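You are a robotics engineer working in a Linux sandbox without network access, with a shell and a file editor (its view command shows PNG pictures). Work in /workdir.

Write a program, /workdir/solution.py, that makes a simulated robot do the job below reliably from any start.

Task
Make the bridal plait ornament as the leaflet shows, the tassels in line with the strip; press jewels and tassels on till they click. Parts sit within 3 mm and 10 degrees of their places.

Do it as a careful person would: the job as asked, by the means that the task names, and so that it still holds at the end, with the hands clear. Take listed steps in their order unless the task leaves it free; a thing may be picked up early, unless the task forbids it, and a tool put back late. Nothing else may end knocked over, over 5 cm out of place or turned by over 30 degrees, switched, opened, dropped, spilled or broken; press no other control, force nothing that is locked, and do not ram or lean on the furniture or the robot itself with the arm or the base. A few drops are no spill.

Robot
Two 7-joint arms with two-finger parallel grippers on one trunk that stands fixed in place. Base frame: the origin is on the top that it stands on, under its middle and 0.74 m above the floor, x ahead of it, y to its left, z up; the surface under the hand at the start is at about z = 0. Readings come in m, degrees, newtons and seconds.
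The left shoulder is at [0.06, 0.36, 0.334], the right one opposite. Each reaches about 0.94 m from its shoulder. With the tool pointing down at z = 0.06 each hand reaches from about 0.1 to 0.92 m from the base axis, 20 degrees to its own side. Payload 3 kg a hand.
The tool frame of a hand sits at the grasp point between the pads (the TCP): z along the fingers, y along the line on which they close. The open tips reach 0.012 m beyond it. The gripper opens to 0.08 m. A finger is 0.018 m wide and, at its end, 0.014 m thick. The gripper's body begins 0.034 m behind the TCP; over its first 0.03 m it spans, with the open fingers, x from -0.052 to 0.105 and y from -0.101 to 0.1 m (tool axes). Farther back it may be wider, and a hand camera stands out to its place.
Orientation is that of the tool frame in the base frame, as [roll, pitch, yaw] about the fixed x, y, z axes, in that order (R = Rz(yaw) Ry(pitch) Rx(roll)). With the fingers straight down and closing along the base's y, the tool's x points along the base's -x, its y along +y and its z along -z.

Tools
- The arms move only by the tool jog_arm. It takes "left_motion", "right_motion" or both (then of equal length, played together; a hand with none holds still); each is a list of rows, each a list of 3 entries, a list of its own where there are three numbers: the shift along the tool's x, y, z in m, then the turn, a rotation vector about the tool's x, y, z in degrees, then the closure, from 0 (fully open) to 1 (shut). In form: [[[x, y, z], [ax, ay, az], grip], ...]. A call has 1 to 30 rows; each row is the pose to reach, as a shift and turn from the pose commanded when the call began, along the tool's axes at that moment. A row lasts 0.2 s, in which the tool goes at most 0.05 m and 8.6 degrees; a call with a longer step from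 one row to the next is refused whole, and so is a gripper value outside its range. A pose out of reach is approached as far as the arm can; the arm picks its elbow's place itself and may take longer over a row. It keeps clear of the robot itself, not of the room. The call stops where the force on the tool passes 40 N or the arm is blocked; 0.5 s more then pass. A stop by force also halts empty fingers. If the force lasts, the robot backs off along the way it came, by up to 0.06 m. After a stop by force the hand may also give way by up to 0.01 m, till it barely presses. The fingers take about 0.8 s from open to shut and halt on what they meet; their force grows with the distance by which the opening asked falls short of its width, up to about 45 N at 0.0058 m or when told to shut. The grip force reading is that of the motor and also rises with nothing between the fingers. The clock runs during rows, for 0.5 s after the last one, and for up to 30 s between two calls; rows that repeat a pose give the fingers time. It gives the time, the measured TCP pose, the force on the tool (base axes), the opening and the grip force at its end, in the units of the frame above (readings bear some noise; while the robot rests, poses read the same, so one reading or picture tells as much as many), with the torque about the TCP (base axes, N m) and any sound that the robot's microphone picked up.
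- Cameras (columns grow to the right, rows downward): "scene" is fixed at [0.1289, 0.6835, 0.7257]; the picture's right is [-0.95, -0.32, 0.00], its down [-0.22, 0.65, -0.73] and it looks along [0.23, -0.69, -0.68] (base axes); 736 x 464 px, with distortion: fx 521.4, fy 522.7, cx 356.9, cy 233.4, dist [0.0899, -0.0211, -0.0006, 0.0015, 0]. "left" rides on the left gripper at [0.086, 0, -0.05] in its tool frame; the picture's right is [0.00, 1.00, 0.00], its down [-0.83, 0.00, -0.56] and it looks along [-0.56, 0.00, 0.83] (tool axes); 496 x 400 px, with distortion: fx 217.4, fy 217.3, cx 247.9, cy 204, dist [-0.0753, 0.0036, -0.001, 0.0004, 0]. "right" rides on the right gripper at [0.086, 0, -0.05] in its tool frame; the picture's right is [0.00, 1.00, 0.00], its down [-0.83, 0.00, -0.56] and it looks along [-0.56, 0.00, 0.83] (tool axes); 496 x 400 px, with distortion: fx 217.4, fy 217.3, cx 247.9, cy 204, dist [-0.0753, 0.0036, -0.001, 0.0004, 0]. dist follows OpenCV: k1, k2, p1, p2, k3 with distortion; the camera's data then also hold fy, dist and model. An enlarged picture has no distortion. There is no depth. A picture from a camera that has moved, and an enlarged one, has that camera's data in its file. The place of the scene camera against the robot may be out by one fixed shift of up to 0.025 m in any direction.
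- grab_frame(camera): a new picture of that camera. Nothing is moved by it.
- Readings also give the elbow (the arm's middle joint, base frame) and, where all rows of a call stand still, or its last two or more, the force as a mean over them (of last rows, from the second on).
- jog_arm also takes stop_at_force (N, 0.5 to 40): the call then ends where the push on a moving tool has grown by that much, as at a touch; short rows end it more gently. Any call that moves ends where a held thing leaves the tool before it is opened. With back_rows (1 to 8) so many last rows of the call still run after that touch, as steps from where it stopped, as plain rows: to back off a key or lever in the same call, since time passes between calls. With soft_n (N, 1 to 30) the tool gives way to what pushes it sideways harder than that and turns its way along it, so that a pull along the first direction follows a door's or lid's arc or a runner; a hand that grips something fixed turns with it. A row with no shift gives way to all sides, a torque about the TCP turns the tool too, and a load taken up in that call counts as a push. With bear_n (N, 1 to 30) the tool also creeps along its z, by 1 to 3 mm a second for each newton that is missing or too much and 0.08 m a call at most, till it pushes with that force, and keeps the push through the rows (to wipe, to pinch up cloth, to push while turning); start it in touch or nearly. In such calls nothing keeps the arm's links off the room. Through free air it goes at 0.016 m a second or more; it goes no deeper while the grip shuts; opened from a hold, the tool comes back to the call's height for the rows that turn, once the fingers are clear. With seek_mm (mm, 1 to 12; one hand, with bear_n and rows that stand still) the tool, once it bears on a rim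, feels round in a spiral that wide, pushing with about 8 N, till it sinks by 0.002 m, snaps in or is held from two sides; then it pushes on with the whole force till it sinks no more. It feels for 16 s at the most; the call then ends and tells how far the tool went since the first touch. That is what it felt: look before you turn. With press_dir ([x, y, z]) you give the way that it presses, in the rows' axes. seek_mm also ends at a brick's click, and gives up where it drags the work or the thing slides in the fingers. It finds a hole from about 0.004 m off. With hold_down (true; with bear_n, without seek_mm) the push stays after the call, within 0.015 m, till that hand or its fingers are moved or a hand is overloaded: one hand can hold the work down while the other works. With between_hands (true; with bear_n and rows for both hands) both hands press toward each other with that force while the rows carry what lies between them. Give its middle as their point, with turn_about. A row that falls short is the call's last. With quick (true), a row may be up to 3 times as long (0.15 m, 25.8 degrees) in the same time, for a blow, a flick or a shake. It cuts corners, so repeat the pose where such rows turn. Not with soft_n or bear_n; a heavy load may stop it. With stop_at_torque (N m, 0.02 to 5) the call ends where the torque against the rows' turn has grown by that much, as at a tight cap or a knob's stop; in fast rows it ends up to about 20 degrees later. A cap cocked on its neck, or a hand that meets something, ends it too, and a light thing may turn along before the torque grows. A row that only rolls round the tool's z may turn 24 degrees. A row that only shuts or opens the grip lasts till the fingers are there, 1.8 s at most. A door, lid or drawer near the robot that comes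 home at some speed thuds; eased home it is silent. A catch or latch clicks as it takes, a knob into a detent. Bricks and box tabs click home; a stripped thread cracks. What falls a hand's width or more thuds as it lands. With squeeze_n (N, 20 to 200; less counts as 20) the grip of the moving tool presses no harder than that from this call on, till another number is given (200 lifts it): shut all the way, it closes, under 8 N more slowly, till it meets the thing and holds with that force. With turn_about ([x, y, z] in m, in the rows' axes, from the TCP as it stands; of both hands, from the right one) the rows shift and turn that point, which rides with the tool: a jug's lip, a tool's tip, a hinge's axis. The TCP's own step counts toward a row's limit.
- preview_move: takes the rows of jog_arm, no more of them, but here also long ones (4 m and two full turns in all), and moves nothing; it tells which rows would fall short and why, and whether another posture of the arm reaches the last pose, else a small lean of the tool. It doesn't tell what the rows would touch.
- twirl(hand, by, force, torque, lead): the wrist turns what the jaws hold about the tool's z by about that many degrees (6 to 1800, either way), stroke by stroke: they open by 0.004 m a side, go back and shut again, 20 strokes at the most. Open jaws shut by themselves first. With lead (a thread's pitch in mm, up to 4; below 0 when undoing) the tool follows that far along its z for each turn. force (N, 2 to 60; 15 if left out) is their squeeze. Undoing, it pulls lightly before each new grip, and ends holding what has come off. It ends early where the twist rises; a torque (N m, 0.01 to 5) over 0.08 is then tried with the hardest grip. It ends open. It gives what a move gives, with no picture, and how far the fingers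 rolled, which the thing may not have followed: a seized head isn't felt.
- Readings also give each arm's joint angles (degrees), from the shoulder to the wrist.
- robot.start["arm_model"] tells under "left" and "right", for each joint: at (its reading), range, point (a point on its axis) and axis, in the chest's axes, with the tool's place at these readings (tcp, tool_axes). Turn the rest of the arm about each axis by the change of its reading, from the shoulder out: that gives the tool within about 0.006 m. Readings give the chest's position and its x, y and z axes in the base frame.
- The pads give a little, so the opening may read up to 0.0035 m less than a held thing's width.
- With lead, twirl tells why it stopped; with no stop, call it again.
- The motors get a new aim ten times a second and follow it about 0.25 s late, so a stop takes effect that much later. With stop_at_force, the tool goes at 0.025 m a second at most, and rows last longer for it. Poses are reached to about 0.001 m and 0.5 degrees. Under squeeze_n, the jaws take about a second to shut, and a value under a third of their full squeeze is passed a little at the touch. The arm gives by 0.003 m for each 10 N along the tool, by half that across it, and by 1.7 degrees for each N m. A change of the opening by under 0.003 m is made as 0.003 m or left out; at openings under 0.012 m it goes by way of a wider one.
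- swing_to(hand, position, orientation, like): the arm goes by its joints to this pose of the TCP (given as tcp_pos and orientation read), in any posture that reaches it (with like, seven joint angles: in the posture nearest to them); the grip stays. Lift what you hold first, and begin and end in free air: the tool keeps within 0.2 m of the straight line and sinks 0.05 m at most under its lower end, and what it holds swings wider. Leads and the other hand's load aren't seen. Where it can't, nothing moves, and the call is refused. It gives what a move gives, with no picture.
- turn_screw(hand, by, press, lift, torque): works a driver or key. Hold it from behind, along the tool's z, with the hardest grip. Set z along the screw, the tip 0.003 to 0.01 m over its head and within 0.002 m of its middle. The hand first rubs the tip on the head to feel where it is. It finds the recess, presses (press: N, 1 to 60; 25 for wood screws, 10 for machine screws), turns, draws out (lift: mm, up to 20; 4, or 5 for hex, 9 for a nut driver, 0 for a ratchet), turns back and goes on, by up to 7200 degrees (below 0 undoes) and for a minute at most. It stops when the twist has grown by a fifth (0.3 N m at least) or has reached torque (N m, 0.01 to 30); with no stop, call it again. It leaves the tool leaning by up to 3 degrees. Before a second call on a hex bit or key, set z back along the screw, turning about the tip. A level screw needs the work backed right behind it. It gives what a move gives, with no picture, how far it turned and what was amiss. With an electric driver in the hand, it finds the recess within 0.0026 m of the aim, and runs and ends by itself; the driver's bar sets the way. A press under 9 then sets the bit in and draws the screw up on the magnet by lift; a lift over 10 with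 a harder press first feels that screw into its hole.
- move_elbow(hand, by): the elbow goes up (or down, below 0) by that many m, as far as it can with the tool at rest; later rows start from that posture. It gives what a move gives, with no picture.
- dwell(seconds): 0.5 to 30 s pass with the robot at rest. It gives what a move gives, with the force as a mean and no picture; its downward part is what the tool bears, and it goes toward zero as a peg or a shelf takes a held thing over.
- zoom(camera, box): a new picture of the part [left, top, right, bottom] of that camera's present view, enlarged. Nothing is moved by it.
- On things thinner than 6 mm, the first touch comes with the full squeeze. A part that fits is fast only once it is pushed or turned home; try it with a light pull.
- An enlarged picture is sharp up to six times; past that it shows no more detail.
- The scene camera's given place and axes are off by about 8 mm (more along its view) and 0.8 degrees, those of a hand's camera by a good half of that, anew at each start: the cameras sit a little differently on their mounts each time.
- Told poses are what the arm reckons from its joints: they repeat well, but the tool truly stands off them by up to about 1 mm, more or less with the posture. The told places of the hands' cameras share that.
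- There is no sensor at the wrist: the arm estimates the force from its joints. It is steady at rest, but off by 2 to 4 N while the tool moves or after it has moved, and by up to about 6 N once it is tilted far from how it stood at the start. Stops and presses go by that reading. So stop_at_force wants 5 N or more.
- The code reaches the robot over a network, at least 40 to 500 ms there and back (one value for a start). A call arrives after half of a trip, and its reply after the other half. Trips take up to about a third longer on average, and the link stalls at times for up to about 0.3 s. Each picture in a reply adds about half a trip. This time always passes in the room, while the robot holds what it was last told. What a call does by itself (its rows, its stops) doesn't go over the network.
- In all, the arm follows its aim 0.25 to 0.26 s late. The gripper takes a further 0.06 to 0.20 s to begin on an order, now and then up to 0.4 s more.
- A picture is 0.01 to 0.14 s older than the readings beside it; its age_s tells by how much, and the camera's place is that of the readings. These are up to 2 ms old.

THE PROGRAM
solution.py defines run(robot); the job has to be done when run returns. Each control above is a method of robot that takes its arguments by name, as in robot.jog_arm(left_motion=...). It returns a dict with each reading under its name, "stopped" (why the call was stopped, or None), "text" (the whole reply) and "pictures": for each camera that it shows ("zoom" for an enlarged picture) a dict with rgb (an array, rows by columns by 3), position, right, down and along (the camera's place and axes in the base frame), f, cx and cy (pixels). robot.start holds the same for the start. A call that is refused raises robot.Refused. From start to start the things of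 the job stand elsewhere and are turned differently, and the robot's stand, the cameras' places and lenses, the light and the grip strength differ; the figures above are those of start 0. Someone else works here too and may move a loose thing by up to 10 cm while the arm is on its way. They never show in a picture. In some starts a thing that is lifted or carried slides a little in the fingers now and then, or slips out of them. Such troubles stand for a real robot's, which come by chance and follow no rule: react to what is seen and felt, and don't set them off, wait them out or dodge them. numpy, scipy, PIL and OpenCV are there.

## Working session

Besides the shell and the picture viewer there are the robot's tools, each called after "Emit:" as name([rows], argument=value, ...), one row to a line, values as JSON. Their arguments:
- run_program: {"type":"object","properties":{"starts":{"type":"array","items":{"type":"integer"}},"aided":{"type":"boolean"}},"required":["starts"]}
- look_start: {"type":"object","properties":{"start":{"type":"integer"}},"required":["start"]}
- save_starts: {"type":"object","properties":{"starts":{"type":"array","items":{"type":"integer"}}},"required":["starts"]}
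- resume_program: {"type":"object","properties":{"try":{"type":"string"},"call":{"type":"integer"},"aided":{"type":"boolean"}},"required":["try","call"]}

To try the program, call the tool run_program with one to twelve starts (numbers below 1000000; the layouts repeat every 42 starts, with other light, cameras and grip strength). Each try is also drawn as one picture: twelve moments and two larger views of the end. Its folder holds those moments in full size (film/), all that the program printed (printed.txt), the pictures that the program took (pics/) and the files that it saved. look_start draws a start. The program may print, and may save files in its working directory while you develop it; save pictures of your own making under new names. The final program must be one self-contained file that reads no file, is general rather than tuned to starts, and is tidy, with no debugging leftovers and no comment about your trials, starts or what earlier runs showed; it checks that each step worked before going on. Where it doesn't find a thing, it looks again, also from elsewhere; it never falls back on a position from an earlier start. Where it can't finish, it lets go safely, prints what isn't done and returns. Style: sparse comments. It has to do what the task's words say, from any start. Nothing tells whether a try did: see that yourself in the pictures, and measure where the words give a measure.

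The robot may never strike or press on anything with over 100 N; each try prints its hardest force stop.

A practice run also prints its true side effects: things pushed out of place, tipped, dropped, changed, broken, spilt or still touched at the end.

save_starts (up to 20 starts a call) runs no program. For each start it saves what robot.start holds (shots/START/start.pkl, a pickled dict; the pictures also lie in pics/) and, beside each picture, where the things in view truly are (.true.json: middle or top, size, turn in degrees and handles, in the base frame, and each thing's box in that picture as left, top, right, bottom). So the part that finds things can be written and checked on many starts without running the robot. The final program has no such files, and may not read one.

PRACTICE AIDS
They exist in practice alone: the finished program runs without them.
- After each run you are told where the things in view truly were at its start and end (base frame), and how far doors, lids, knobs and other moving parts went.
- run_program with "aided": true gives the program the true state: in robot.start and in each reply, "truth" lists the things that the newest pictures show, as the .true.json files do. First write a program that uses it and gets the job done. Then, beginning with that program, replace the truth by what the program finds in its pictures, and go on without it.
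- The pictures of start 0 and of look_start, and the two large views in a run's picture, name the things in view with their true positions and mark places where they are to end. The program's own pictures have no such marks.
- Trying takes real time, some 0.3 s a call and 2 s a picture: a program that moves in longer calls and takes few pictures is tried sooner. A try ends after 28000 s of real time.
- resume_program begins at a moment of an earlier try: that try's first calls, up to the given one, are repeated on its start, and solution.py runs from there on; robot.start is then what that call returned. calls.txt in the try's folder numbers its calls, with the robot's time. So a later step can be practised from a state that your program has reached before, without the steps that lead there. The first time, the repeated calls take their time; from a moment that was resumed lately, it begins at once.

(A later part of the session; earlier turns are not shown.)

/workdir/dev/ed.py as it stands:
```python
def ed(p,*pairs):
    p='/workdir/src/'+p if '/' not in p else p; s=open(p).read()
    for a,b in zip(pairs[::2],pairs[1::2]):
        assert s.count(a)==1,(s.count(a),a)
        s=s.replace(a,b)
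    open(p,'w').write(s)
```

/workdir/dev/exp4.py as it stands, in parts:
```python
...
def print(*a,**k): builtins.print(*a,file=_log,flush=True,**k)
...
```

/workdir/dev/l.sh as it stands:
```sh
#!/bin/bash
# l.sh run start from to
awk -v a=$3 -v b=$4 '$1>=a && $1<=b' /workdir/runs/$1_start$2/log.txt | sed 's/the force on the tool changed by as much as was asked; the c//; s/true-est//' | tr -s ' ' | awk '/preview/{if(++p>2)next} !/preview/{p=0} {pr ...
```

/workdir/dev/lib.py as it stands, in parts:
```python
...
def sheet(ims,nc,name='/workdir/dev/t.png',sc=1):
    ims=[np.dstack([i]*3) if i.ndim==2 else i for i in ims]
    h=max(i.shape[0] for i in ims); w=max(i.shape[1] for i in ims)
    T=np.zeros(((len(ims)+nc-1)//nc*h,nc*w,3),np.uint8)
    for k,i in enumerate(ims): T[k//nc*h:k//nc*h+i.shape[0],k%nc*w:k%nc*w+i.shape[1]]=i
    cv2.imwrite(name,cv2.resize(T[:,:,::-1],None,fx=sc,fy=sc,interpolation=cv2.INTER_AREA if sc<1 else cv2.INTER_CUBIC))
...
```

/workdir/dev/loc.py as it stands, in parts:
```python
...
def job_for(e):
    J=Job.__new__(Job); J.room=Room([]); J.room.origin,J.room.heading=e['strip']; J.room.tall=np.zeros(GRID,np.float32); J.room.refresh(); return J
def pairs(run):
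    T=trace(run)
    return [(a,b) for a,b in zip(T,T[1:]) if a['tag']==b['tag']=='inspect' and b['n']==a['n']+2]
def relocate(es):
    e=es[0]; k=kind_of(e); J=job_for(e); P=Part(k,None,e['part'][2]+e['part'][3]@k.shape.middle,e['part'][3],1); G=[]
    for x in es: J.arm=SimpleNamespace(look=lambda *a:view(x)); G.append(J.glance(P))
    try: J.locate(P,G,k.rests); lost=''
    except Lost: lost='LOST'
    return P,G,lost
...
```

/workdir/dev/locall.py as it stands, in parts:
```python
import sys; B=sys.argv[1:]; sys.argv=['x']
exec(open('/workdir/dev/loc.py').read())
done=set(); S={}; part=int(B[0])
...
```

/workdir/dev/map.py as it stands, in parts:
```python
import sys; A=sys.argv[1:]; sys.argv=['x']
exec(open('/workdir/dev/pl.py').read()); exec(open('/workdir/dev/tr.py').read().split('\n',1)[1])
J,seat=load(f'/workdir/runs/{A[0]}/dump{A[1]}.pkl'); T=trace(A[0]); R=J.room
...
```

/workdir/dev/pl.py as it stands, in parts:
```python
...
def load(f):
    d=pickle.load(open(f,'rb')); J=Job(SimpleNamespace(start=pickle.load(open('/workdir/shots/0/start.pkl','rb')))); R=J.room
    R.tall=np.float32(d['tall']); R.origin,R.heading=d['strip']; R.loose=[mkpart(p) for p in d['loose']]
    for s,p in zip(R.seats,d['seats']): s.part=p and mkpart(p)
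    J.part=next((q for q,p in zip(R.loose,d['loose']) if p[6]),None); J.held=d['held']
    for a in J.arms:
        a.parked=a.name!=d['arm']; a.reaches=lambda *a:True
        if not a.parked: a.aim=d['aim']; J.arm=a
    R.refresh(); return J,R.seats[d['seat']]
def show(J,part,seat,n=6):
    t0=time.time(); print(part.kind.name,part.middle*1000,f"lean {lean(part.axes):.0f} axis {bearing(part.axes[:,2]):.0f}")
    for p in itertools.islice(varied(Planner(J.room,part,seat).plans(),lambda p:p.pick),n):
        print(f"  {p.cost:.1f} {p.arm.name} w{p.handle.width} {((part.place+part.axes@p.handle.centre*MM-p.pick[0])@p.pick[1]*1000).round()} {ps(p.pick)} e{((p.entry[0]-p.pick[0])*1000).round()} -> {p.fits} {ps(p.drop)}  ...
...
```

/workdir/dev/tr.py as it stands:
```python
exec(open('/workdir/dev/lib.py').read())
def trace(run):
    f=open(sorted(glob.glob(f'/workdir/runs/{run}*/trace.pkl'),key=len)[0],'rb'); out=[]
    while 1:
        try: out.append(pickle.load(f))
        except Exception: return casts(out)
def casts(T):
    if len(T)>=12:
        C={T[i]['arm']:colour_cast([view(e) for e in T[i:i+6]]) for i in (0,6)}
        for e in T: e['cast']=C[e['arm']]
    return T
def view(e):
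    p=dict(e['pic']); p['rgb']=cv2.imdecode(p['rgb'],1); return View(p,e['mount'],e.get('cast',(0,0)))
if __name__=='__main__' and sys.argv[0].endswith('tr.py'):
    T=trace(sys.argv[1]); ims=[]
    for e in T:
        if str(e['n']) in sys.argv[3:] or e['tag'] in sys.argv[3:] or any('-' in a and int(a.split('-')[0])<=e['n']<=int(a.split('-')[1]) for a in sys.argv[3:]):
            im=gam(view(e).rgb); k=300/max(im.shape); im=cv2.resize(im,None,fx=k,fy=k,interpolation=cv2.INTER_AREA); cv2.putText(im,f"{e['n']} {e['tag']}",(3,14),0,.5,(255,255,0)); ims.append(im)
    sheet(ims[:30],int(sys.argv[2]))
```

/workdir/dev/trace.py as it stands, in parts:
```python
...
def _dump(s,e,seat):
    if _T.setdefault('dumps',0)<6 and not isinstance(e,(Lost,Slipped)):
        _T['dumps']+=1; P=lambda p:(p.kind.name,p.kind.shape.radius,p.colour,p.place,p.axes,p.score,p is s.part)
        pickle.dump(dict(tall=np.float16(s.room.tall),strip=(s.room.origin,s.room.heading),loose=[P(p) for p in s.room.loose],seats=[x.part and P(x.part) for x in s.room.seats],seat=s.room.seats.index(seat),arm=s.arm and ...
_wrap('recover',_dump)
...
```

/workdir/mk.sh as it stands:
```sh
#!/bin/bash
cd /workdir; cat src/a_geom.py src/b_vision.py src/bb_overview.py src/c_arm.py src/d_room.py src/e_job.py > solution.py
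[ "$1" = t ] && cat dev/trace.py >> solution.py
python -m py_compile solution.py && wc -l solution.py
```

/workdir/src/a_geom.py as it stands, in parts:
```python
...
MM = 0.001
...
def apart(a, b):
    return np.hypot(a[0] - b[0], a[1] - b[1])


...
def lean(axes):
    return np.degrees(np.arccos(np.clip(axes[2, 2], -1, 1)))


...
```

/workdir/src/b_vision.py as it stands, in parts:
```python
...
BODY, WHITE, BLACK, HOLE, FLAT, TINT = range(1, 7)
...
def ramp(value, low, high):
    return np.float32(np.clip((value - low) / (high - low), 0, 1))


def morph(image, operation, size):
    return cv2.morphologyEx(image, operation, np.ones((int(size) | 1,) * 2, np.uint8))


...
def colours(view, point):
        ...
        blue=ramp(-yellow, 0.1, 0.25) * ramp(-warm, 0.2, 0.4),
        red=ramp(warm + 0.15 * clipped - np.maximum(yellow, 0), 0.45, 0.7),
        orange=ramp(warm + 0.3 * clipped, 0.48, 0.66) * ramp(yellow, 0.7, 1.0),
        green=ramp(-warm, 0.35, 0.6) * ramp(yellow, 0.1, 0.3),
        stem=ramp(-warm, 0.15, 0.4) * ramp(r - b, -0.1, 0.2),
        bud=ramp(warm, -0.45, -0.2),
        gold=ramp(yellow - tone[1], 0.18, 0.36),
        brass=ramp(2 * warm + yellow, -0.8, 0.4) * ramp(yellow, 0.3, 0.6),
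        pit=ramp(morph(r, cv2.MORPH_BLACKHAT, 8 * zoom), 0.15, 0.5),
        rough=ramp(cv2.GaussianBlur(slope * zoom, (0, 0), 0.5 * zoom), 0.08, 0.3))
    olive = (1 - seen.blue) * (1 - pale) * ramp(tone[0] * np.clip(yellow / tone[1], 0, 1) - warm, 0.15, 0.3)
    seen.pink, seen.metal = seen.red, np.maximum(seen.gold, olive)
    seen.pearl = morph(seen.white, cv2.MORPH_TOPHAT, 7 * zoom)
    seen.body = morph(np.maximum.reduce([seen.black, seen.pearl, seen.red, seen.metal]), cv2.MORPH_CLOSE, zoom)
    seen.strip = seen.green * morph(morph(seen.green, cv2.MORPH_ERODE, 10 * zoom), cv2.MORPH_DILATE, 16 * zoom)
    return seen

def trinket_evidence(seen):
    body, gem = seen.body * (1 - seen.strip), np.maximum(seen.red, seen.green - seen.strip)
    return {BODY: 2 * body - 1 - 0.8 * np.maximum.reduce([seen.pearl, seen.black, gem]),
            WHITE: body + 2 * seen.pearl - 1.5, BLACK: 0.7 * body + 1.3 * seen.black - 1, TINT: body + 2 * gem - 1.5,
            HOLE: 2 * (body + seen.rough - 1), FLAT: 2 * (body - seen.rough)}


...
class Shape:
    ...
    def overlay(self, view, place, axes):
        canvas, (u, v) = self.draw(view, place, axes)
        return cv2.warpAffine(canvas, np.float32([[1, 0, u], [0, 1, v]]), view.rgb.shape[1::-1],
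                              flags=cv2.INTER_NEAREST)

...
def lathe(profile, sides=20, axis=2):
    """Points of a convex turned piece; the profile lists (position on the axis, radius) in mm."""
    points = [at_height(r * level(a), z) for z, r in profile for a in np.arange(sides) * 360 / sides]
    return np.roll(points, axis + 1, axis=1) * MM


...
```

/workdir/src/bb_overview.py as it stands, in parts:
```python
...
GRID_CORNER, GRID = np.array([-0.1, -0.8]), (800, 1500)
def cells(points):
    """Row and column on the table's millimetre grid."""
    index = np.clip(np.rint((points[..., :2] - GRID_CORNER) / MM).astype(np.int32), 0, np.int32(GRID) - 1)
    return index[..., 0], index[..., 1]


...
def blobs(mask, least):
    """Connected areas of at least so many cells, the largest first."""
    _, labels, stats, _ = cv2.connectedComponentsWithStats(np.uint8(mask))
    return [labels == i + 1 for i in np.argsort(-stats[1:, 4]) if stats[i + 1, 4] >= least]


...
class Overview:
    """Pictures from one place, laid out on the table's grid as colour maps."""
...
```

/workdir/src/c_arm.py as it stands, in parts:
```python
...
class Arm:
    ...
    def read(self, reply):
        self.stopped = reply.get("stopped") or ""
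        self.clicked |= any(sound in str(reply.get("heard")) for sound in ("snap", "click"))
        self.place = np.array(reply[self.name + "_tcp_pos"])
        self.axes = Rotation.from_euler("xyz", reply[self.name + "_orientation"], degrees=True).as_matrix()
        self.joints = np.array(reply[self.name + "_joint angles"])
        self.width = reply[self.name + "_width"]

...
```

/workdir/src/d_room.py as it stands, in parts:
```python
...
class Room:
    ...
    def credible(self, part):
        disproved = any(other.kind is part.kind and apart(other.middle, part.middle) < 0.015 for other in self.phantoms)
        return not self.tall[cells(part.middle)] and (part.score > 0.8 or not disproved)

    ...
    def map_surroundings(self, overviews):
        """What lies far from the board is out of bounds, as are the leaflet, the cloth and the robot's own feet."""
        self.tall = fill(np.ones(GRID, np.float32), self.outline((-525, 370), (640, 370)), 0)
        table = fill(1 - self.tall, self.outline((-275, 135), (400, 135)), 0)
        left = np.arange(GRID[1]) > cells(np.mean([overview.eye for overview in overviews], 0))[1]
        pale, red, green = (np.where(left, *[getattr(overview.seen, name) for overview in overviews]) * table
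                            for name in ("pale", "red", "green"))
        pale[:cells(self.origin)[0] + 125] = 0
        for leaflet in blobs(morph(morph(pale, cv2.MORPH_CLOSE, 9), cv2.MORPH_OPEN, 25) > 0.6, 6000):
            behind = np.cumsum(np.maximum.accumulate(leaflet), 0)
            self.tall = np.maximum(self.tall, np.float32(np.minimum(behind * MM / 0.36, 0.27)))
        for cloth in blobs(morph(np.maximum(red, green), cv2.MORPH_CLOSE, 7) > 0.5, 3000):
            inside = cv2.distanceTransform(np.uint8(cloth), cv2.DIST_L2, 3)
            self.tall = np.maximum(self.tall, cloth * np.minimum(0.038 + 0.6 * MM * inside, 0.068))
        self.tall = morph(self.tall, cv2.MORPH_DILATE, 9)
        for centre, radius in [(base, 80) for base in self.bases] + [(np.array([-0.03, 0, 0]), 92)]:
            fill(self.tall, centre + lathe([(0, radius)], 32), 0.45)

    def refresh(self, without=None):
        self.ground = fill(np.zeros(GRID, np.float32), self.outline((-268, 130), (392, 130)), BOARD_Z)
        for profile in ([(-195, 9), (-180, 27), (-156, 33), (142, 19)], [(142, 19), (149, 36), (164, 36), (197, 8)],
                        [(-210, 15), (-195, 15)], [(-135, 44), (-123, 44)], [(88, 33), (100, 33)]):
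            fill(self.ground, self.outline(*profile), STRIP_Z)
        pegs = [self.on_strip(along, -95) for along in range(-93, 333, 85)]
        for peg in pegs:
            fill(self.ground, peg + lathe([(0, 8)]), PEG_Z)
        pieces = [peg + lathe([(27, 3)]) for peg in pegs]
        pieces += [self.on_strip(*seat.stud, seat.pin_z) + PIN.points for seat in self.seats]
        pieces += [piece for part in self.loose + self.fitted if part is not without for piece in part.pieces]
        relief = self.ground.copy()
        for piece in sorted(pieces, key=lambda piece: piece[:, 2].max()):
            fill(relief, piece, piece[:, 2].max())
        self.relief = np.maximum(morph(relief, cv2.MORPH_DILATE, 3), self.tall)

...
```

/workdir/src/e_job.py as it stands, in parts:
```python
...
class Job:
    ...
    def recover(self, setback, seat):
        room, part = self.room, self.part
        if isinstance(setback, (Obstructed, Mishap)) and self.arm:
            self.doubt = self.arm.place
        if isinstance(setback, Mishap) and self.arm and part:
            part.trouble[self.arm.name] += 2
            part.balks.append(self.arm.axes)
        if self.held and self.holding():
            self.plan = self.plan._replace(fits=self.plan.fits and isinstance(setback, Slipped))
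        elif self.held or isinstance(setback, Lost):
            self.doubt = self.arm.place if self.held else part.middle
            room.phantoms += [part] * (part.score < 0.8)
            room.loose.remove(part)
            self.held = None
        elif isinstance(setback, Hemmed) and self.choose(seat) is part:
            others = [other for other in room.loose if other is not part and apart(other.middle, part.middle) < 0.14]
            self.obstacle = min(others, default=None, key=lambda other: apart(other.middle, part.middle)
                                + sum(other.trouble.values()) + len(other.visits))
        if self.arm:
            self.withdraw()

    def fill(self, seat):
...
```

View /workdir/dev/t.png

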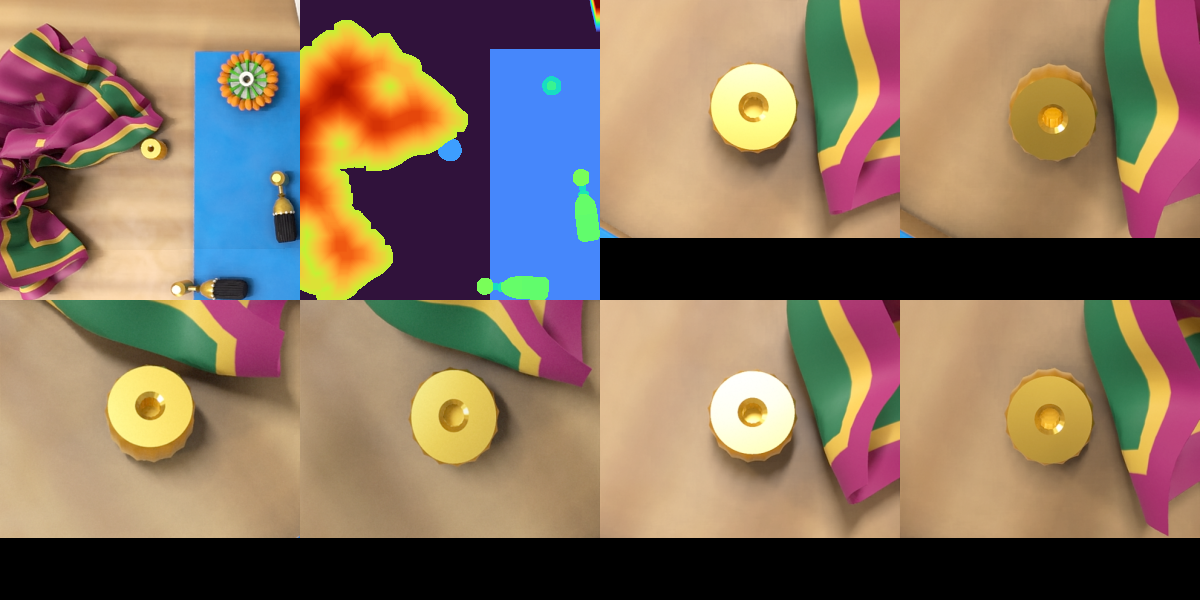

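```bash
cd /workdir && python - <<'E'
exec(open('dev/ed.py').read())
ed('b_vision.py','''        pit=ramp(''','''        glare=ramp(np.minimum(r, g), 5.48, 5.54),
        pit=ramp(''',
'''    body, gem = seen.body * (1 - seen.strip), np''','''    body, gem = np.maximum(seen.body * (1 - seen.strip), seen.glare), np''')
ed('d_room.py','''        for cloth in blobs(morph(np.maximum(red, green), cv2.MORPH_CLOSE, 7) > 0.5, 3000):
            inside = cv2.distanceTransform(np.uint8(cloth), cv2.DIST_L2, 3)
            self.tall = np.maximum(self.tall, cloth * np.minimum(0.038 + 0.6 * MM * inside, 0.068))
        self.tall = morph(self.tall, cv2.MORPH_DILATE, 9)
''','''        self.tall, self.cloth = morph(self.tall, cv2.MORPH_DILATE, 9), np.zeros(GRID, np.float32)
        for cloth in blobs(morph(np.maximum(red, green), cv2.MORPH_CLOSE, 7) > 0.5, 3000):
            inside = cv2.distanceTransform(np.uint8(cloth), cv2.DIST_L2, 3)
            self.cloth += cloth * np.minimum(0.038 + 0.6 * MM * inside, 0.068)
''',
'''        return not self.tall[cells(part.middle)] and (part.score > 0.8 or not disproved)''',
'''        cell = cells(part.middle)
        return not self.tall[cell] and not self.cloth[cell] and (part.score > 0.8 or not disproved)''',
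'self.relief = np.maximum(morph(relief, cv2.MORPH_DILATE, 3), self.tall)','self.relief = np.maximum.reduce([morph(relief, cv2.MORPH_DILATE, 3), self.tall, self.cloth])',
'''    def refresh(self''','''    def brush_cloth(self, point):
        """Let the fingers come a little closer to the cloth's soft edge near the point."""
        near = fill(np.zeros(GRID, np.float32), point + lathe([(0, 110)]), 1) > 0
        self.cloth[near] = 0.8 * morph(self.cloth, cv2.MORPH_ERODE, 7)[near]

    def refresh(self''')
ed('e_job.py','''            others = [other for other in room.loose if other is not part and apart(other.middle, part.middle) < 0.14]
            self.obstacle = min(others, default=None, key=lambda other: apart(other.middle, part.middle)
                                + sum(other.trouble.values()) + len(other.visits))
''','''            room.brush_cloth(part.middle)
            others = [other for other in room.loose if other is not part and apart(other.middle, part.middle) < 0.14]
            self.obstacle = min(others, default=None, key=lambda other: apart(other.middle, part.middle)
                                + sum(other.trouble.values()) + len(other.visits))
''')
ed('dev/trace.py','tall=np.float16(s.room.tall)','tall=np.float16(s.room.tall),cloth=np.float16(s.room.cloth)')
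ed('dev/pl.py',"R.tall=np.float32(d['tall']);","R.tall=np.float32(d['tall']); R.cloth=np.float32(d.get('cloth',0*R.tall));")
ed('dev/loc.py','J.room.tall=np','J.room.tall=J.room.cloth=np')
E
cat > /tmp/x.py <<'E'
import sys; sys.argv=['x']
exec(open('/workdir/dev/pl.py').read()); exec(open('/workdir/dev/tr.py').read().split('\n',1)[1])
J,seat=load('/workdir/runs/038_start18/dump354.pkl'); T=trace('038_start18'); M={e['arm']:e['mount'] for e in T}
vs=[view({**e,'mount':M[e['arm']]}) for e in T[:12]]; J.room.map_surroundings([Overview(vs[:6]),Overview(vs[6:])])
for i in range(3): show(J,J.part,seat,3); J.room.brush_cloth(J.part.middle)
E
python /tmp/x.py; python dev/loc.py 038_start18 jewel 352 364 377 389; (python dev/locall.py 0 03 > /tmp/a.txt 2>&1 &  python dev/locall.py 1 03  > /tmp/b.txt 2>&1; wait); cat /tmp/a.txt /tmp/b.txt | tr -s ' ' | grep -v '/108\|lean 0/0'
```

```text
jewel [384.09 443.58   6.72] lean 177 axis -70
  28.6 right w20 [ 5. -0. 15.] [381. 441.  23.] h215 t-33 e[ 0.  0. 26.] -> False [270. 141.  28.] h270 t52 1.2s
  30.0 right w20 [-0.  0. 11.] [378. 440.  17.] h35 t42 e[ 0.  0. 26.] -> False [270. 117.  32.] h270 t-33 1.2s
  36.8 right w20 [ 1.  0. 10.] [379. 440.  17.] h35 t30 e[ 0.  0. 26.] -> False [270. 119.  33.] h270 t-33 1.6s
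jewel [384.09 443.58   6.72] lean 177 axis -70
  27.6 right w20 [ 5. -0. 15.] [381. 441.  23.] h215 t-33 e[ 0.  0. 26.] -> False [270. 141.  28.] h270 t52 0.9s
  29.0 right w20 [-2.  0.  9.] [380. 441.  17.] h35 t42 e[ 0.  0. 26.] -> False [270. 117.  30.] h270 t-33 1.6s
  30.0 right w20 [-2.  0. 10.] [380. 439.  16.] h230 t-25 e[ 0.  0. 26.] -> False [270. 133.  31.] h270 t52 2.7s
jewel [384.09 443.58   6.72] lean 177 axis -70
  26.9 right w20 [ 5. -0. 15.] [382. 441.  23.] h230 t-33 e[ 0.  0. 26.] -> False [270. 141.  28.] h270 t52 1.7s
  27.5 right w20 [ 5. -0. 15.] [382. 440.  23.] h245 t-33 e[ 0.  0. 26.] -> False [270. 141.  28.] h270 t52 1.9s
  27.6 right w20 [ 5. -0. 15.] [381. 441.  23.] h215 t-33 e[ 0.  0. 26.] -> False [270. 141.  28.] h270 t52 2.1s
038_start18 352  [0.8 0.3 0.1] lean 176/180 [1.05, 1.06] 1.1s
038_start18 364  [ 0.1  0.8 -2.6] lean 177/180 [1.06, 1.1] 0.9s
038_start18 377  [1.1 0.4 0.3] lean 178/180 [0.57, 1.08] 0.7s
038_start18 389  [ 1.   0.3 -0.6] lean 179/180 [0.62, 1.08] 0.7s
038_start20 301 jewel [ 1.7 -0. 0.3] lean 93/90 0.90
038_start20 321 jewel LOST [ 3.9 5.5 -2. ] lean 75/90 -0.28
038_start20 392 jewel [ 1.9 -0.4 -0.1] lean 173/180 1.02
038_start18 364 jewel [ 0.1 0.8 -2.6] lean 177/180 1.06
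037_start4 428 tassel [-0.3 2. -0.6] lean 0/1 0.91
030_start52 288 jewel [ 0.1 -4.1 -8. ] lean 150/90 0.73
030_start12 393 tassel FALSE [271. 160. 23.] 0.73 [ 0. -0. -1.]
wreath 108 [0.68 0.7 0.74 0.8 ]
jewel 73 [0.78 0.85 0.98 1.05]
tassel 33 [0.7 0.77 0.81 0.89]
032_start40 399 tassel LOST [-1.8 -9.5 13. ] lean 0/1 0.02
032_start40 410 tassel LOST [-0.8 -6. 13. ] lean 0/1 0.09
wreath 119 [0.53 0.68 0.73 0.81]
jewel 71 [0.65 0.73 0.89 1.03]
tassel 45 [0.64 0.69 0.81 0.92]
```

```bash
cd /workdir && bash dev/l.sh 038 20 300 340 | cut -c1-150;  bash dev/l.sh 038 20 392 420 | cut -c1-150
```

```text
303 364 loc l None [ 211.4 -343.7 10.2] lean 93 yaw 98 | [ 1.7 -0. 0.3] tilt 90 yaw -97.0
307 367 loc l None [ 211.6 -343.7 10.3] lean 93 yaw 97 | [ 1.6 -0. 0.1] tilt 90 yaw -97.0
307 367 take 22.9 w20 [ 207.6 -343.3 16.6] h354 t-15 -> RELAY [ 252.6 -204.6 29.5] h300 t-33
311 376 width 19.7 held [5.6 0. 5.4] pitch -108.2 yaw -143 j[ 55. 56. 28. 77. -11. 56. -106.]
315 383 release [ 252.7 -204. 29.7] h300 t-33 j[ 56. 54. 17. 82. -8. 78. -166.]
323 395 SETBACK Lost the jewel is not where it was | [ 3.9 5.5 -2. ] tilt 90 yaw -152.0
330 406 stock jN(259,-393)1.00 tN(267,43)0.98 tN(210,239)0.98 tN(324,154)0.98 jg(196,-216)0.86 jN(253,-196)0.92
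335 413 loc l None [ 256.6 -200.8 22.5] lean 92 yaw 28 | [ 0.7 0.4 -0.3] tilt 90 yaw -152.0
338 417 loc l None [ 256.4 -200.7 22.8] lean 92 yaw 29 | [ 0.9 0.3 -0.6] tilt 90 yaw -152.0
338 417 take 9.9 w20 [ 254. -195.7 29.4] h117 t0 -> RELAY [ 270. -156.5 28. ] h90 t52
394 500 loc l None [ 257.9 -392.3 14.3] lean 173 yaw 4 | [ 1.9 -0.4 -0.1] tilt 180 yaw -72.0
398 509 loc l None [ 258. -392.2 14.5] lean 174 yaw 3 | [ 1.6 -0.4 -0.3] tilt 180 yaw -72.0
398 509 take 26.1 w20 [ 259.5 -389.5 23.1] h54 t-33 -> RELAY [ 270.1 -165.5 28.4] h90 t52
402 516 width 19.2 held [2.3 0. 8.6] pitch 152.8 yaw 54 j[ 56. 56. 22. 82. 22. 28. -78.]
404 518 stop the held thing left the tool; the commanded pose is now the [ 264.1 -354.5 70.7] [-0.3, -2.7, -0.8]
404 518 SETBACK Slipped stopped in row 4 (left hand): the held thing left the tool; the commanded pose is now the measured one | [ 1.5 -0.7 -49.4] til
404 518 holding False w13.5
411 523 stock tN(267,43)0.98 tN(210,239)0.98 tN(324,154)0.98 jN(276,-385)1.00
416 530 loc l None [ 276.3 -383.3 13.9] lean 174 yaw -3 | [0.8 0. 0.3] tilt 180 yaw 146.0
419 533 loc l None [ 276.3 -383.2 14.1] lean 174 yaw -2 | [ 0.6 -0.1 0.1] tilt 180 yaw 146.0
419 533 take 24.4 w20 [ 276.4 -380.1 23.1] h88 t-33 -> RELAY [ 270. -165.9 28.5] h90 t52
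```

```bash
cd /workdir && ./mk.sh t; cat > /tmp/x.py <<'E'
import sys; sys.argv=['x']
exec(open('/workdir/dev/tr.py').read())
for e in trace('038_start20'):
    if 315<e['n']<340: print(e['n'],[(t['centre'],t['tilt'],t['yaw']) for t in e['truth'] if t['name']=='jewel' and apart(t['centre'],(.255,-.2))<.03])
E
python /tmp/x.py
```

```text
1661 solution.py
321 [([0.254, -0.194, 0.022], 90, -152.0)]
323 [([0.254, -0.194, 0.022], 90, -152.0)]
327 [([0.254, -0.194, 0.022], 90, -152.0)]
328 [([0.254, -0.194, 0.022], 90, -152.0)]
329 [([0.254, -0.194, 0.022], 90, -152.0)]
330 [([0.254, -0.194, 0.022], 90, -152.0)]
333 [([0.254, -0.194, 0.022], 90, -152.0)]
335 [([0.254, -0.194, 0.022], 90, -152.0)]
338 [([0.254, -0.194, 0.022], 90, -152.0)]
```

Emit:
run_program(starts=[18,5,8,24,26,28], aided=true)

```text
start 18: the program ran to its end; ended at 727 s after 526 calls; force stops 0; side effects: none; picture: runs/039_start18/film.png
truly, at the start (base frame, m): large bud wreath middle [0.448, 0.087, 0.028], turned -90.0 degrees; large bud wreath middle [0.448, 0.342, 0.028], turned -59.0 degrees; medium bud wreath middle [0.448, -0.083, 0.028], turned -28.0 degrees; medium bud wreath middle [0.448, 0.257, 0.028], turned 3.0 degrees; small bud wreath middle [0.448, 0.002, 0.028], turned 34.0 degrees; small bud wreath middle [0.448, 0.172, 0.028], turned 65.0 degrees; jewel middle [0.419, -0.193, 0.019], turned -48.0 degrees; jewel middle [0.385, 0.444, 0.007], turned -166.0 degrees; jewel middle [0.168, -0.202, 0.007], turned 161.0 degrees; jewel middle [0.203, -0.186, 0.011], turned 89.0 degrees; jewel middle [0.176, 0.174, 0.007], turned 47.0 degrees; jewel middle [0.166, -0.062, 0.007], turned 20.0 degrees; tassel middle [0.246, 0.381, 0.022], turned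 89.0 degrees; tassel middle [0.232, 0.219, 0.022], turned 61.0 degrees; tassel middle [0.327, 0.31, 0.022], turned 7.0 degrees; plait ornament leaflet middle [0.602, 0.086, 0.133], turned -91.0 degrees
truly, at the end (base frame, m): large bud wreath middle [0.353, -0.15, 0.025], turned -134.0 degrees; large bud wreath middle [0.353, -0.086, 0.025], turned -119.0 degrees; medium bud wreath middle [0.353, -0.027, 0.025], turned 17.0 degrees; medium bud wreath middle [0.354, 0.028, 0.025], turned 48.0 degrees; small bud wreath middle [0.354, 0.08, 0.025], turned 94.0 degrees; small bud wreath middle [0.354, 0.125, 0.025], turned 110.0 degrees; jewel middle [0.353, -0.026, 0.038], turned -47.0 degrees; jewel middle [0.353, -0.086, 0.038], turned -88.0 degrees; jewel middle [0.352, -0.15, 0.038], turned 175.0 degrees; jewel middle [0.353, 0.029, 0.038], turned 125.0 degrees; jewel middle [0.354, 0.079, 0.038], turned 47.0 degrees; jewel middle [0.354, 0.125, 0.038], turned 51.0 degrees; tassel middle [0.38, 0.195, 0.031], turned -90.0 degrees; tassel middle [0.328, 0.195, 0.031], turned -90.0 degrees; tassel middle [0.354, 0.225, 0.031], turned -91.0 degrees
The ornament is complete.

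start 5: the program ran to its end; ended at 613 s after 476 calls; force stops 0; side effects: none; picture: runs/039_start5/film.png
truly, at the start (base frame, m): large bud wreath middle [0.448, 0.087, 0.028], turned -90.0 degrees; large bud wreath middle [0.448, 0.342, 0.028], turned -59.0 degrees; medium bud wreath middle [0.448, -0.083, 0.028], turned -28.0 degrees; medium bud wreath middle [0.448, 0.257, 0.028], turned 3.0 degrees; small bud wreath middle [0.448, 0.002, 0.028], turned 34.0 degrees; small bud wreath middle [0.448, 0.172, 0.028], turned 65.0 degrees; jewel middle [0.252, 0.128, 0.019], turned 0.0 degrees; jewel middle [0.162, -0.039, 0.007], turned -122.0 degrees; jewel middle [0.179, -0.141, 0.007], turned -142.0 degrees; jewel middle [0.21, -0.276, 0.007], turned -105.0 degrees; jewel middle [0.204, -0.074, 0.007], turned -141.0 degrees; jewel middle [0.234, 0.169, 0.019], turned -30.0 degrees; tassel middle [0.294, 0.291, 0.022], turned -94.0 degrees; tassel middle [0.181, 0.057, 0.01], turned -117.0 degrees; tassel middle [0.374, 0.36, 0.022], turned 70.0 degrees; plait ornament leaflet middle [0.61, 0.074, 0.133], turned -90.0 degrees
truly, at the end (base frame, m): large bud wreath middle [0.352, -0.149, 0.025], turned -132.0 degrees; large bud wreath middle [0.353, -0.085, 0.025], turned -119.0 degrees; medium bud wreath middle [0.353, -0.025, 0.025], turned 18.0 degrees; medium bud wreath middle [0.352, 0.03, 0.025], turned 48.0 degrees; small bud wreath middle [0.352, 0.08, 0.025], turned 79.0 degrees; small bud wreath middle [0.352, 0.126, 0.025], turned 110.0 degrees; jewel middle [0.352, 0.08, 0.038], turned -15.0 degrees; jewel middle [0.352, 0.03, 0.038], turned -92.0 degrees; jewel middle [0.353, -0.149, 0.038], turned -126.0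 degrees; jewel middle [0.353, -0.085, 0.038], turned -75.0 degrees; jewel middle [0.352, -0.025, 0.038], turned -64.0 degrees; jewel middle [0.352, 0.126, 0.038], turned -45.0 degrees; tassel middle [0.352, 0.226, 0.031], turned -89.0 degrees; tassel middle [0.326, 0.196, 0.031], turned -89.0 degrees; tassel middle [0.377, 0.196, 0.031], turned -88.0 degrees
The ornament is complete.

start 8: the program ran to its end; ended at 575 s after 435 calls; force stops 0; side effects: none; picture: runs/039_start8/film.png
truly, at the start (base frame, m): large bud wreath middle [0.448, -0.013, 0.028], turned -90.0 degrees; large bud wreath middle [0.448, 0.242, 0.028], turned -59.0 degrees; medium bud wreath middle [0.448, -0.183, 0.028], turned -28.0 degrees; medium bud wreath middle [0.448, 0.157, 0.028], turned 3.0 degrees; small bud wreath middle [0.448, -0.098, 0.028], turned 34.0 degrees; small bud wreath middle [0.448, 0.072, 0.028], turned 65.0 degrees; jewel middle [0.19, -0.108, 0.007], turned -120.0 degrees; jewel middle [0.246, -0.082, 0.019], turned -125.0 degrees; jewel middle [0.25, 0.037, 0.019], turned 131.0 degrees; jewel middle [0.205, -0.223, 0.007], turned -4.0 degrees; jewel middle [0.176, 0.081, 0.007], turned 68.0 degrees; jewel middle [0.427, -0.293, 0.019], turned 152.0 degrees; tassel middle [0.258, 0.249, 0.022], turned 150.0 degrees; tassel middle [0.231, 0.162, 0.022], turned 41.0 degrees; tassel middle [0.234, -0.018, 0.022], turned -178.0 degrees; plait ornament leaflet middle [0.629, -0.013, 0.133], turned -90.0 degrees
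truly, at the end (base frame, m): large bud wreath middle [0.353, -0.244, 0.025], turned -120.0 degrees; large bud wreath middle [0.353, -0.18, 0.025], turned -104.0 degrees; medium bud wreath middle [0.352, -0.12, 0.025], turned 1.0 degrees; medium bud wreath middle [0.352, -0.065, 0.025], turned 19.0 degrees; small bud wreath middle [0.352, -0.015, 0.025], turned 65.0 degrees; small bud wreath middle [0.351, 0.031, 0.025], turned 35.0 degrees; jewel middle [0.352, -0.12, 0.038], turned -89.0 degrees; jewel middle [0.352, 0.032, 0.038], turned -110.0 degrees; jewel middle [0.352, -0.014, 0.038], turned 133.0 degrees; jewel middle [0.352, -0.065, 0.038], turned 58.0 degrees; jewel middle [0.353, -0.243, 0.038], turned 42.0 degrees; jewel middle [0.352, -0.179, 0.038], turned 153.0 degrees; tassel middle [0.377, 0.101, 0.031], turned -89.0 degrees; tassel middle [0.35, 0.131, 0.031], turned -88.0 degrees; tassel middle [0.325, 0.101, 0.031], turned -89.0 degrees
The ornament is complete.

start 24: the program ran to its end; ended at 775 s after 587 calls; force stops 0; side effects: none; picture: runs/039_start24/film.png
truly, at the start (base frame, m): large bud wreath middle [0.448, 0.037, 0.028], turned -90.0 degrees; large bud wreath middle [0.448, 0.292, 0.028], turned -59.0 degrees; medium bud wreath middle [0.448, -0.133, 0.028], turned -28.0 degrees; medium bud wreath middle [0.448, 0.207, 0.028], turned 3.0 degrees; small bud wreath middle [0.448, -0.048, 0.028], turned 34.0 degrees; small bud wreath middle [0.448, 0.122, 0.028], turned 65.0 degrees; jewel middle [0.236, -0.156, 0.019], turned -77.0 degrees; jewel middle [0.254, -0.235, 0.019], turned -26.0 degrees; jewel middle [0.427, -0.205, 0.019], turned -44.0 degrees; jewel middle [0.235, 0.01, 0.019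], turned -147.0 degrees; jewel middle [0.371, -0.287, 0.019], turned -4.0 degrees; tassel middle [0.175, 0.175, 0.01], turned -136.0 degrees; tassel middle [0.193, 0.048, 0.016], turned 1.0 degrees; tassel middle [0.211, 0.267, 0.01], turned -86.0 degrees; plait ornament leaflet middle [0.617, 0.016, 0.133], turned -93.0 degrees; plait strip middle [0.353, -0.04, 0.025], turned -90.0 degrees
truly, at the end (base frame, m): large bud wreath middle [0.352, -0.198, 0.025], turned -120.0 degrees; large bud wreath middle [0.353, -0.134, 0.025], turned -73.0 degrees; medium bud wreath middle [0.353, -0.075, 0.025], turned 17.0 degrees; medium bud wreath middle [0.353, -0.02, 0.025], turned -19.0 degrees; small bud wreath middle [0.353, 0.03, 0.025], turned 79.0 degrees; small bud wreath middle [0.354, 0.077, 0.025], turned 34.0 degrees; jewel middle [0.353, 0.031, 0.038], turned -62.0 degrees; jewel middle [0.353, -0.019, 0.038], turned -11.0 degrees; jewel middle [0.353, -0.074, 0.038], turned -17.0 degrees; jewel middle [0.353, 0.077, 0.038], turned -114.0 degrees; jewel middle [0.352, -0.198, 0.038], turned -4.0 degrees; jewel middle [0.353, -0.134, 0.038], turned 92.0 degrees; tassel middle [0.38, 0.146, 0.031], turned -91.0 degrees; tassel middle [0.327, 0.147, 0.031], turned -89.0 degrees; tassel middle [0.354, 0.177, 0.031], turned -90.0 degrees
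The ornament is complete.

start 26: the program ran to its end; ended at 794 s after 504 calls; force stops 0; side effects: none; picture: runs/039_start26/film.png
truly, at the start (base frame, m): large bud wreath middle [0.448, -0.013, 0.028], turned -90.0 degrees; large bud wreath middle [0.448, 0.242, 0.028], turned -59.0 degrees; medium bud wreath middle [0.448, -0.183, 0.028], turned -28.0 degrees; medium bud wreath middle [0.448, 0.157, 0.028], turned 3.0 degrees; small bud wreath middle [0.448, -0.098, 0.028], turned 34.0 degrees; small bud wreath middle [0.448, 0.072, 0.028], turned 65.0 degrees; jewel middle [0.418, -0.277, 0.019], turned 145.0 degrees; jewel middle [0.186, -0.129, 0.007], turned 72.0 degrees; jewel middle [0.209, -0.082, 0.007], turned -70.0 degrees; jewel middle [0.465, -0.264, 0.019], turned -102.0 degrees; jewel middle [0.207, -0.249, 0.01], turned 91.0 degrees; tassel middle [0.276, 0.258, 0.022], turned -92.0 degrees; tassel middle [0.236, 0.108, 0.022], turned -99.0 degrees; plait ornament leaflet middle [0.63, -0.056, 0.133], turned -90.0 degrees; plait strip middle [0.353, -0.09, 0.025], turned -90.0 degrees; plait board middle [0.353, -0.028, 0.013], turned -90.0 degrees
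truly, at the end (base frame, m): large bud wreath middle [0.352, -0.243, 0.025], turned -119.0 degrees; large bud wreath middle [0.353, -0.179, 0.025], turned -104.0 degrees; medium bud wreath middle [0.353, -0.119, 0.025], turned -13.0 degrees; medium bud wreath middle [0.353, -0.064, 0.025], turned -12.0 degrees; small bud wreath middle [0.353, -0.014, 0.025], turned 49.0 degrees; small bud wreath middle [0.353, 0.033, 0.025], turned -25.0 degrees; jewel middle [0.353, -0.118, 0.038], turned 146.0 degrees; jewel middle [0.353, -0.063, 0.038], turned -77.0 degrees; jewel middle [0.353, -0.013, 0.038], turned 5.0 degrees; jewel middle [0.353, 0.033, 0.038], turned -87.0 degrees; jewel middle [0.353, -0.242, 0.038], turned -85.0 degrees; jewel middle [0.353, -0.178, 0.038], turned -15.0 degrees; tassel middle [0.38, 0.103, 0.031], turned -90.0 degrees; tassel middle [0.327, 0.103, 0.031], turned -90.0 degrees; tassel middle [0.353, 0.133, 0.031], turned -90.0 degrees
The ornament is complete.

start 28: the program ran to its end; ended at 647 s after 469 calls; force stops 0; side effects: none; picture: runs/039_start28/film.png
truly, at the start (base frame, m): large bud wreath middle [0.448, 0.087, 0.028], turned -90.0 degrees; large bud wreath middle [0.448, 0.342, 0.028], turned -59.0 degrees; medium bud wreath middle [0.448, -0.083, 0.028], turned -28.0 degrees; medium bud wreath middle [0.448, 0.257, 0.028], turned 3.0 degrees; small bud wreath middle [0.448, 0.002, 0.028], turned 34.0 degrees; small bud wreath middle [0.448, 0.172, 0.028], turned 65.0 degrees; jewel middle [0.198, -0.045, 0.007], turned 10.0 degrees; jewel middle [0.338, 0.282, 0.019], turned 144.0 degrees; jewel middle [0.245, -0.026, 0.019], turned -72.0 degrees; jewel middle [0.178, -0.207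, 0.007], turned -73.0 degrees; jewel middle [0.236, 0.326, 0.019], turned -170.0 degrees; jewel middle [0.184, 0.081, 0.007], turned -165.0 degrees; tassel middle [0.531, 0.367, 0.01], turned -124.0 degrees; tassel middle [0.239, 0.134, 0.022], turned -168.0 degrees; tassel middle [0.198, 0.218, 0.01], turned -75.0 degrees; plait ornament leaflet middle [0.623, 0.058, 0.133], turned -93.0 degrees
truly, at the end (base frame, m): large bud wreath middle [0.352, -0.149, 0.025], turned -120.0 degrees; large bud wreath middle [0.352, -0.086, 0.025], turned -120.0 degrees; medium bud wreath middle [0.352, -0.026, 0.025], turned 17.0 degrees; medium bud wreath middle [0.352, 0.028, 0.025], turned -13.0 degrees; small bud wreath middle [0.352, 0.08, 0.025], turned 4.0 degrees; small bud wreath middle [0.351, 0.125, 0.025], turned -40.0 degrees; jewel middle [0.352, -0.026, 0.038], turned 70.0 degrees; jewel middle [0.352, 0.125, 0.038], turned 143.0 degrees; jewel middle [0.352, 0.079, 0.038], turned -72.0 degrees; jewel middle [0.352, -0.086, 0.038], turned -43.0 degrees; jewel middle [0.352, -0.15, 0.038], turned 130.0 degrees; jewel middle [0.352, 0.029, 0.038], turned -180.0 degrees; tassel middle [0.378, 0.195, 0.031], turned -90.0 degrees; tassel middle [0.351, 0.225, 0.031], turned -88.0 degrees; tassel middle [0.326, 0.195, 0.031], turned -90.0 degrees
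The ornament is complete.
```

```bash
cd /workdir && python dev/sum.py 039 400 | grep -v '| stops=3$'
```

```text
##### 039_start18 526  727 END real 1282 cpu 60 MB 508 []
  red jewel 2 | 284:slide[1.7, 0.1, 0.3]t0
  green jewel 3 | 302:relay(w20 t0>52)
  green jewel 5 | 361:LOC[0.1, 0.6, -2.6] 180/180; 362:relay(w20 t52>-33); 379:relay(w20 t42>-25)
  tassel 3 | 490:relay(w68.5 t0>0); 516:slide[-0.5, -0.1, 1.9]t1
##### 039_start24 587  775 END real 1345 cpu 81 MB 506 []
  tassel 1 | 363:Hemmed no way to take the tassel; 372:relay(w68.5 t-15>-15); stops=3
  tassel 2 | 412:relay(w13.5 t0>-15)
  tassel 3 | 449:relay(w68.5 t-15>-15); 467:Mishap stopped in row 6 (right hand): the arm was blocked (arm near th; 490:relay(w68.5 t-25>-25); 496:Slipped stopped in row 9 (left hand): the held thing left the tool; th; 510:LOC[-0.4, 0.4, 1.2] 150/72; 511:relay(w68.5 t-25>52); 526:LOC[0.2, -0.3, 1.2] 154/72; 527:relay(w68.5 t-25>52); 543:LOC[-1.2, 1.1, -1.5] 14/72; 546:LOC[-0.3, 0.7, 0.5] 145/72; 552:relay(w68.
##### 039_start26 504  794 END real 1341 cpu 60 MB 507 []
  green jewel 3 | 285:LOC[0.8, 0.6, 1.8] 177/180; 293:relay(w20 t-33>52); 309:relay(w20 t-15>52)
  red jewel 4 | 355:slide[1.7, 0.0, 0.0]t0; stops=3
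  green jewel 5 | 366:relay(w20 t0>52)
  tassel 3 | 469:relay(w20 t-15>-15)
##### 039_start28 469  647 END real 1097 cpu 50 MB 507 []
  green jewel 5 | 341:slide[2.0, 0.4, -0.2]t0
  tassel 3 | 427:relay(w20 t0>0)
##### 039_start5 476  613 END real 1082 cpu 48 MB 506 []
  green jewel 5 | 329:LOC[2.6, 1.0, -0.2] 0/0; 332:LOC[2.5, 1.1, -0.2] 0/0; 341:slide[2.0, 1.4, -0.8]t0
  tassel 3 | 432:Mishap the stud is not in sight; fits=2
##### 039_start8 435  575 END real 1050 cpu 46 MB 507 []
```

```bash
cd /workdir && bash dev/l.sh 039 24 352 375 | cut -c1-140;  bash dev/l.sh 039 24 444 575 | grep -v stock | cut -c1-140; echo; bash dev/l.sh 039 5 420 440 | cut -c1-140; grep cal runs/039_start5/log.txt
cat > dev/ov.py <<'E'
import sys; A=sys.argv[1:]; sys.argv=['x']
exec(open('/workdir/dev/loc.py').read())
ims=[]
for a in A:
    run,n=a.split(':'); n=int(n); P=[p for p in pairs(run) if n in(p[0]['n'],p[1]['n'])]
    if not P:
        e=[e for e in trace(run) if e['n']==n][0]; i=gam(view(e).rgb); k=280/max(i.shape); ims+=[cv2.resize(i,None,fx=k,fy=k,interpolation=cv2.INTER_AREA)]; continue
    P,G,lost=relocate(P[0]); print(a,lost,P.middle*1000,f"{lean(P.axes):.0f}")
    for g in G:
        im=overlay(g[0],P.kind.shape,P.place,P.axes); k=280/max(im.shape); ims.append(cv2.resize(im,None,fx=k,fy=k,interpolation=cv2.INTER_AREA))
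        ims.append(cv2.resize(np.uint8(np.clip(g[2].evidence[...,[BODY,TINT,HOLE]]*100+128,0,255)),ims[-1].shape[1::-1]))
sheet(ims,4)
E
python dev/ov.py 039_start24:510 039_start24:543 038_start20:321 039_start5:329 039_start5:432
```

```text
352 425 == tassel 1 (real 791 cpu 40)
363 440 loc r None [141.6 218.6 0. ] lean 0 yaw 41 | [-1.5 -0.6 -0.6] tilt 1 yaw -139.0
363 440 SETBACK Hemmed no way to take the tassel | [-1.5 -0.6 -0.6] tilt 1 yaw -139.0
368 445 loc r None [213.5 239.9 -0. ] lean 0 yaw 94 | [-0.6 -0.3 -0.6] tilt 1 yaw -86.0
372 452 loc r None [213.3 239.6 -0. ] lean 0 yaw 94 | [-0.5 -0.1 -0.6] tilt 1 yaw -86.0
372 452 take 8.8 w68.5 [210.5 267.2 18.5] h4 t-15 -> RELAY [288.9 274.9 31. ] h0 t-15
448 555 loc r None [141.1 218.3 0. ] lean 0 yaw 41 | [-0.7 -0.5 -0.6] tilt 1 yaw -139.0
449 555 take 10.7 w68.5 [162.9 235.1 16.8] h311 t-15 -> RELAY [151.5 74.1 17.3] h330 t-15
453 564 width 68.2 held [ 2.8 27.5 16.7] pitch -15.0 yaw -90 j[ 59. 33. 20. 121. 6. 19. -62.]
457 570 release [151.4 74. 17.7] h330 t-15 j[ 52. 27. 24. 146. 31. 7. -106.]
464 579 loc r None [136.5 50.9 0. ] lean 0 yaw 60 | [-0.4 -0.7 -0.6] tilt 1 yaw -120.0
465 579 take 4.4 w13.5 [136.5 50.9 16. ] h240 t0 -> FIT [379.9 120.3 36.5] h270 t0
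467 584 stop the arm was blocked (arm near the robot's body); the command [136.8 51.1 19.1] [-1.1, -0.3, 2.8]
467 584 SETBACK Mishap stopped in row 6 (right hand): the arm was blocked (arm near the robot's body); the commanded pose is now the | [-0.4
486 610 loc l None [136. 50.6 0. ] lean 0 yaw 59 | [-0. -0.3 -0.6] tilt 1 yaw -120.0
490 614 loc l None [136.3 50.4 0. ] lean 0 yaw 60 | [-0.2 -0.1 -0.6] tilt 1 yaw -120.0
490 614 take 7.7 w68.5 [152.6 72.8 16.3] h329 t-25 -> RELAY [152.5 -51.5 16.8] h330 t-25
494 622 width 68.2 held [ 4.2 27.5 16.2] pitch -25.2 yaw -90 j[ 36. 6. 30. 159. 19. 38. -162.]
496 625 stop the held thing left the tool; the commanded pose is now the [153.4 -51.9 40.8] [0.0, 0.0, 0.8]
496 625 SETBACK Slipped stopped in row 9 (left hand): the held thing left the tool; the commanded pose is now the measured one | [ 0.1 -0.4 
496 625 holding False w61.2
510 643 loc l None [109.5 -63.3 18. ] lean 150 yaw 74 | [-0.4 0.4 1.2] tilt 72 yaw -107.0
511 643 take 24.5 w68.5 [125. -39.2 16.3] h344 t-25 -> RELAY [ 266.6 -219.2 28. ] h300 t52
515 654 width 68.2 held [-7.6 27.5 1.9] pitch 124.6 yaw -90 j[ 38. 17. 35. 146. 19. 36. -140.]
518 660 release [ 266.2 -218.9 27.9] h300 t52 j[ 72. 38. -1. 116. -161. 26. -10.]
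526 674 loc l None [ 249.7 -245.6 30.4] lean 154 yaw 30 | [ 0.2 -0.3 1.2] tilt 72 yaw -150.0
527 674 take 27.3 w68.5 [ 277.1 -238.1 31.4] h300 t-25 -> RELAY [ 265.1 -216.7 28. ] h300 t52
531 684 width 67.8 held [-6.4 27.5 6.5] pitch 129.2 yaw -90 j[ 58. 51. 15. 80. -8. 76. -166.]
535 692 release [ 263.7 -216.4 29.5] h300 t52 j[ 58. 38. 12. 118. -158. 30. -21.]
543 703 loc l None [ 252.9 -253. 15.9] lean 14 yaw 36 | [-1.2 1.1 -1.5] tilt 72 yaw -150.0
546 708 loc l None [ 249.6 -246.6 30.6] lean 145 yaw 31 | [-0.3 0.7 0.5] tilt 72 yaw -150.0
549 715 loc l None [ 257. -259.8 19.6] lean 76 yaw 30 | [ 0.5 -0. 0. ] tilt 72 yaw -150.0
552 720 loc l None [ 257. -259.6 19.6] lean 76 yaw 30 | [ 0.4 -0.2 0. ] tilt 72 yaw -150.0
552 720 take 10.2 w68.5 [ 273.8 -234.2 28.6] h120 t-33 -> RELAY [ 155.5 -100.1 16.5] h180 t42
556 727 width 68.2 held [ -6.6 -27.5 14.8] pitch 42.5 yaw 90 j[ 83. 37. -8. 125. 22. -15. -4.]
559 734 release [ 154.3 -100.6 15.8] h180 t42 j[ 88. 36. -21. 124. 62. 62. 19.]
566 742 loc l None [ 148.7 -128.1 0. ] lean 0 yaw 90 | [ 0.1 -0.4 -0.6] tilt 1 yaw -90.0
567 742 take 0.6 w13.5 [ 148.7 -128.1 16. ] h90 t0 -> FIT [379.9 120.3 36.5] h90 t0
571 751 width 12.9 held [ 0.4 0. 15.2] pitch -0.0 yaw -0 j[102. 22. -19. 137. 18. 24. -24.]
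575 755 pin origin [354.2 -38.4]

424 534 loc l None [382.8 385.8 12. ] lean 0 yaw -110 | [ 0.6 0.1 -0.6] tilt 1 yaw 70.0
425 534 take 3.5 w13.5 [383.4 387.5 27.8] h250 t15 -> FIT [378.6 168.1 36.3] h90 t15
429 542 width 13.3 held [-2.4 0. 15.8] pitch 15.2 yaw -0 j[ 29. 4. -33. 162. 39. 26. 29.]
432 547 SETBACK Mishap the stud is not in sight | [ -21.4 -132.9 8.4] tilt 0 yaw -89.0
435 553 release [164.3 24.5 16.9] h120 t15 j[ 69. 19. 3. 153. 5. 23. 7.]
 51   39 cal left [-4.1  3.9 13.4 -0.9  0.5 -0.4] [351.8   9.9   0. ] 90.01
 89   78 cal right [ 3.4 -1.7  8.4 -0.3 -0.1  0.1] [353.   10.1   0. ] 89.95
039_start24:510  [122.43 -38.43   8.84] 150
039_start24:543  [ 277.23 -238.14   23.5 ] 14
038_start20:321 LOST [ 250.1  -199.51   23.99] 75
039_start5:329  [ 207.41 -277.      7.2 ] 0
```

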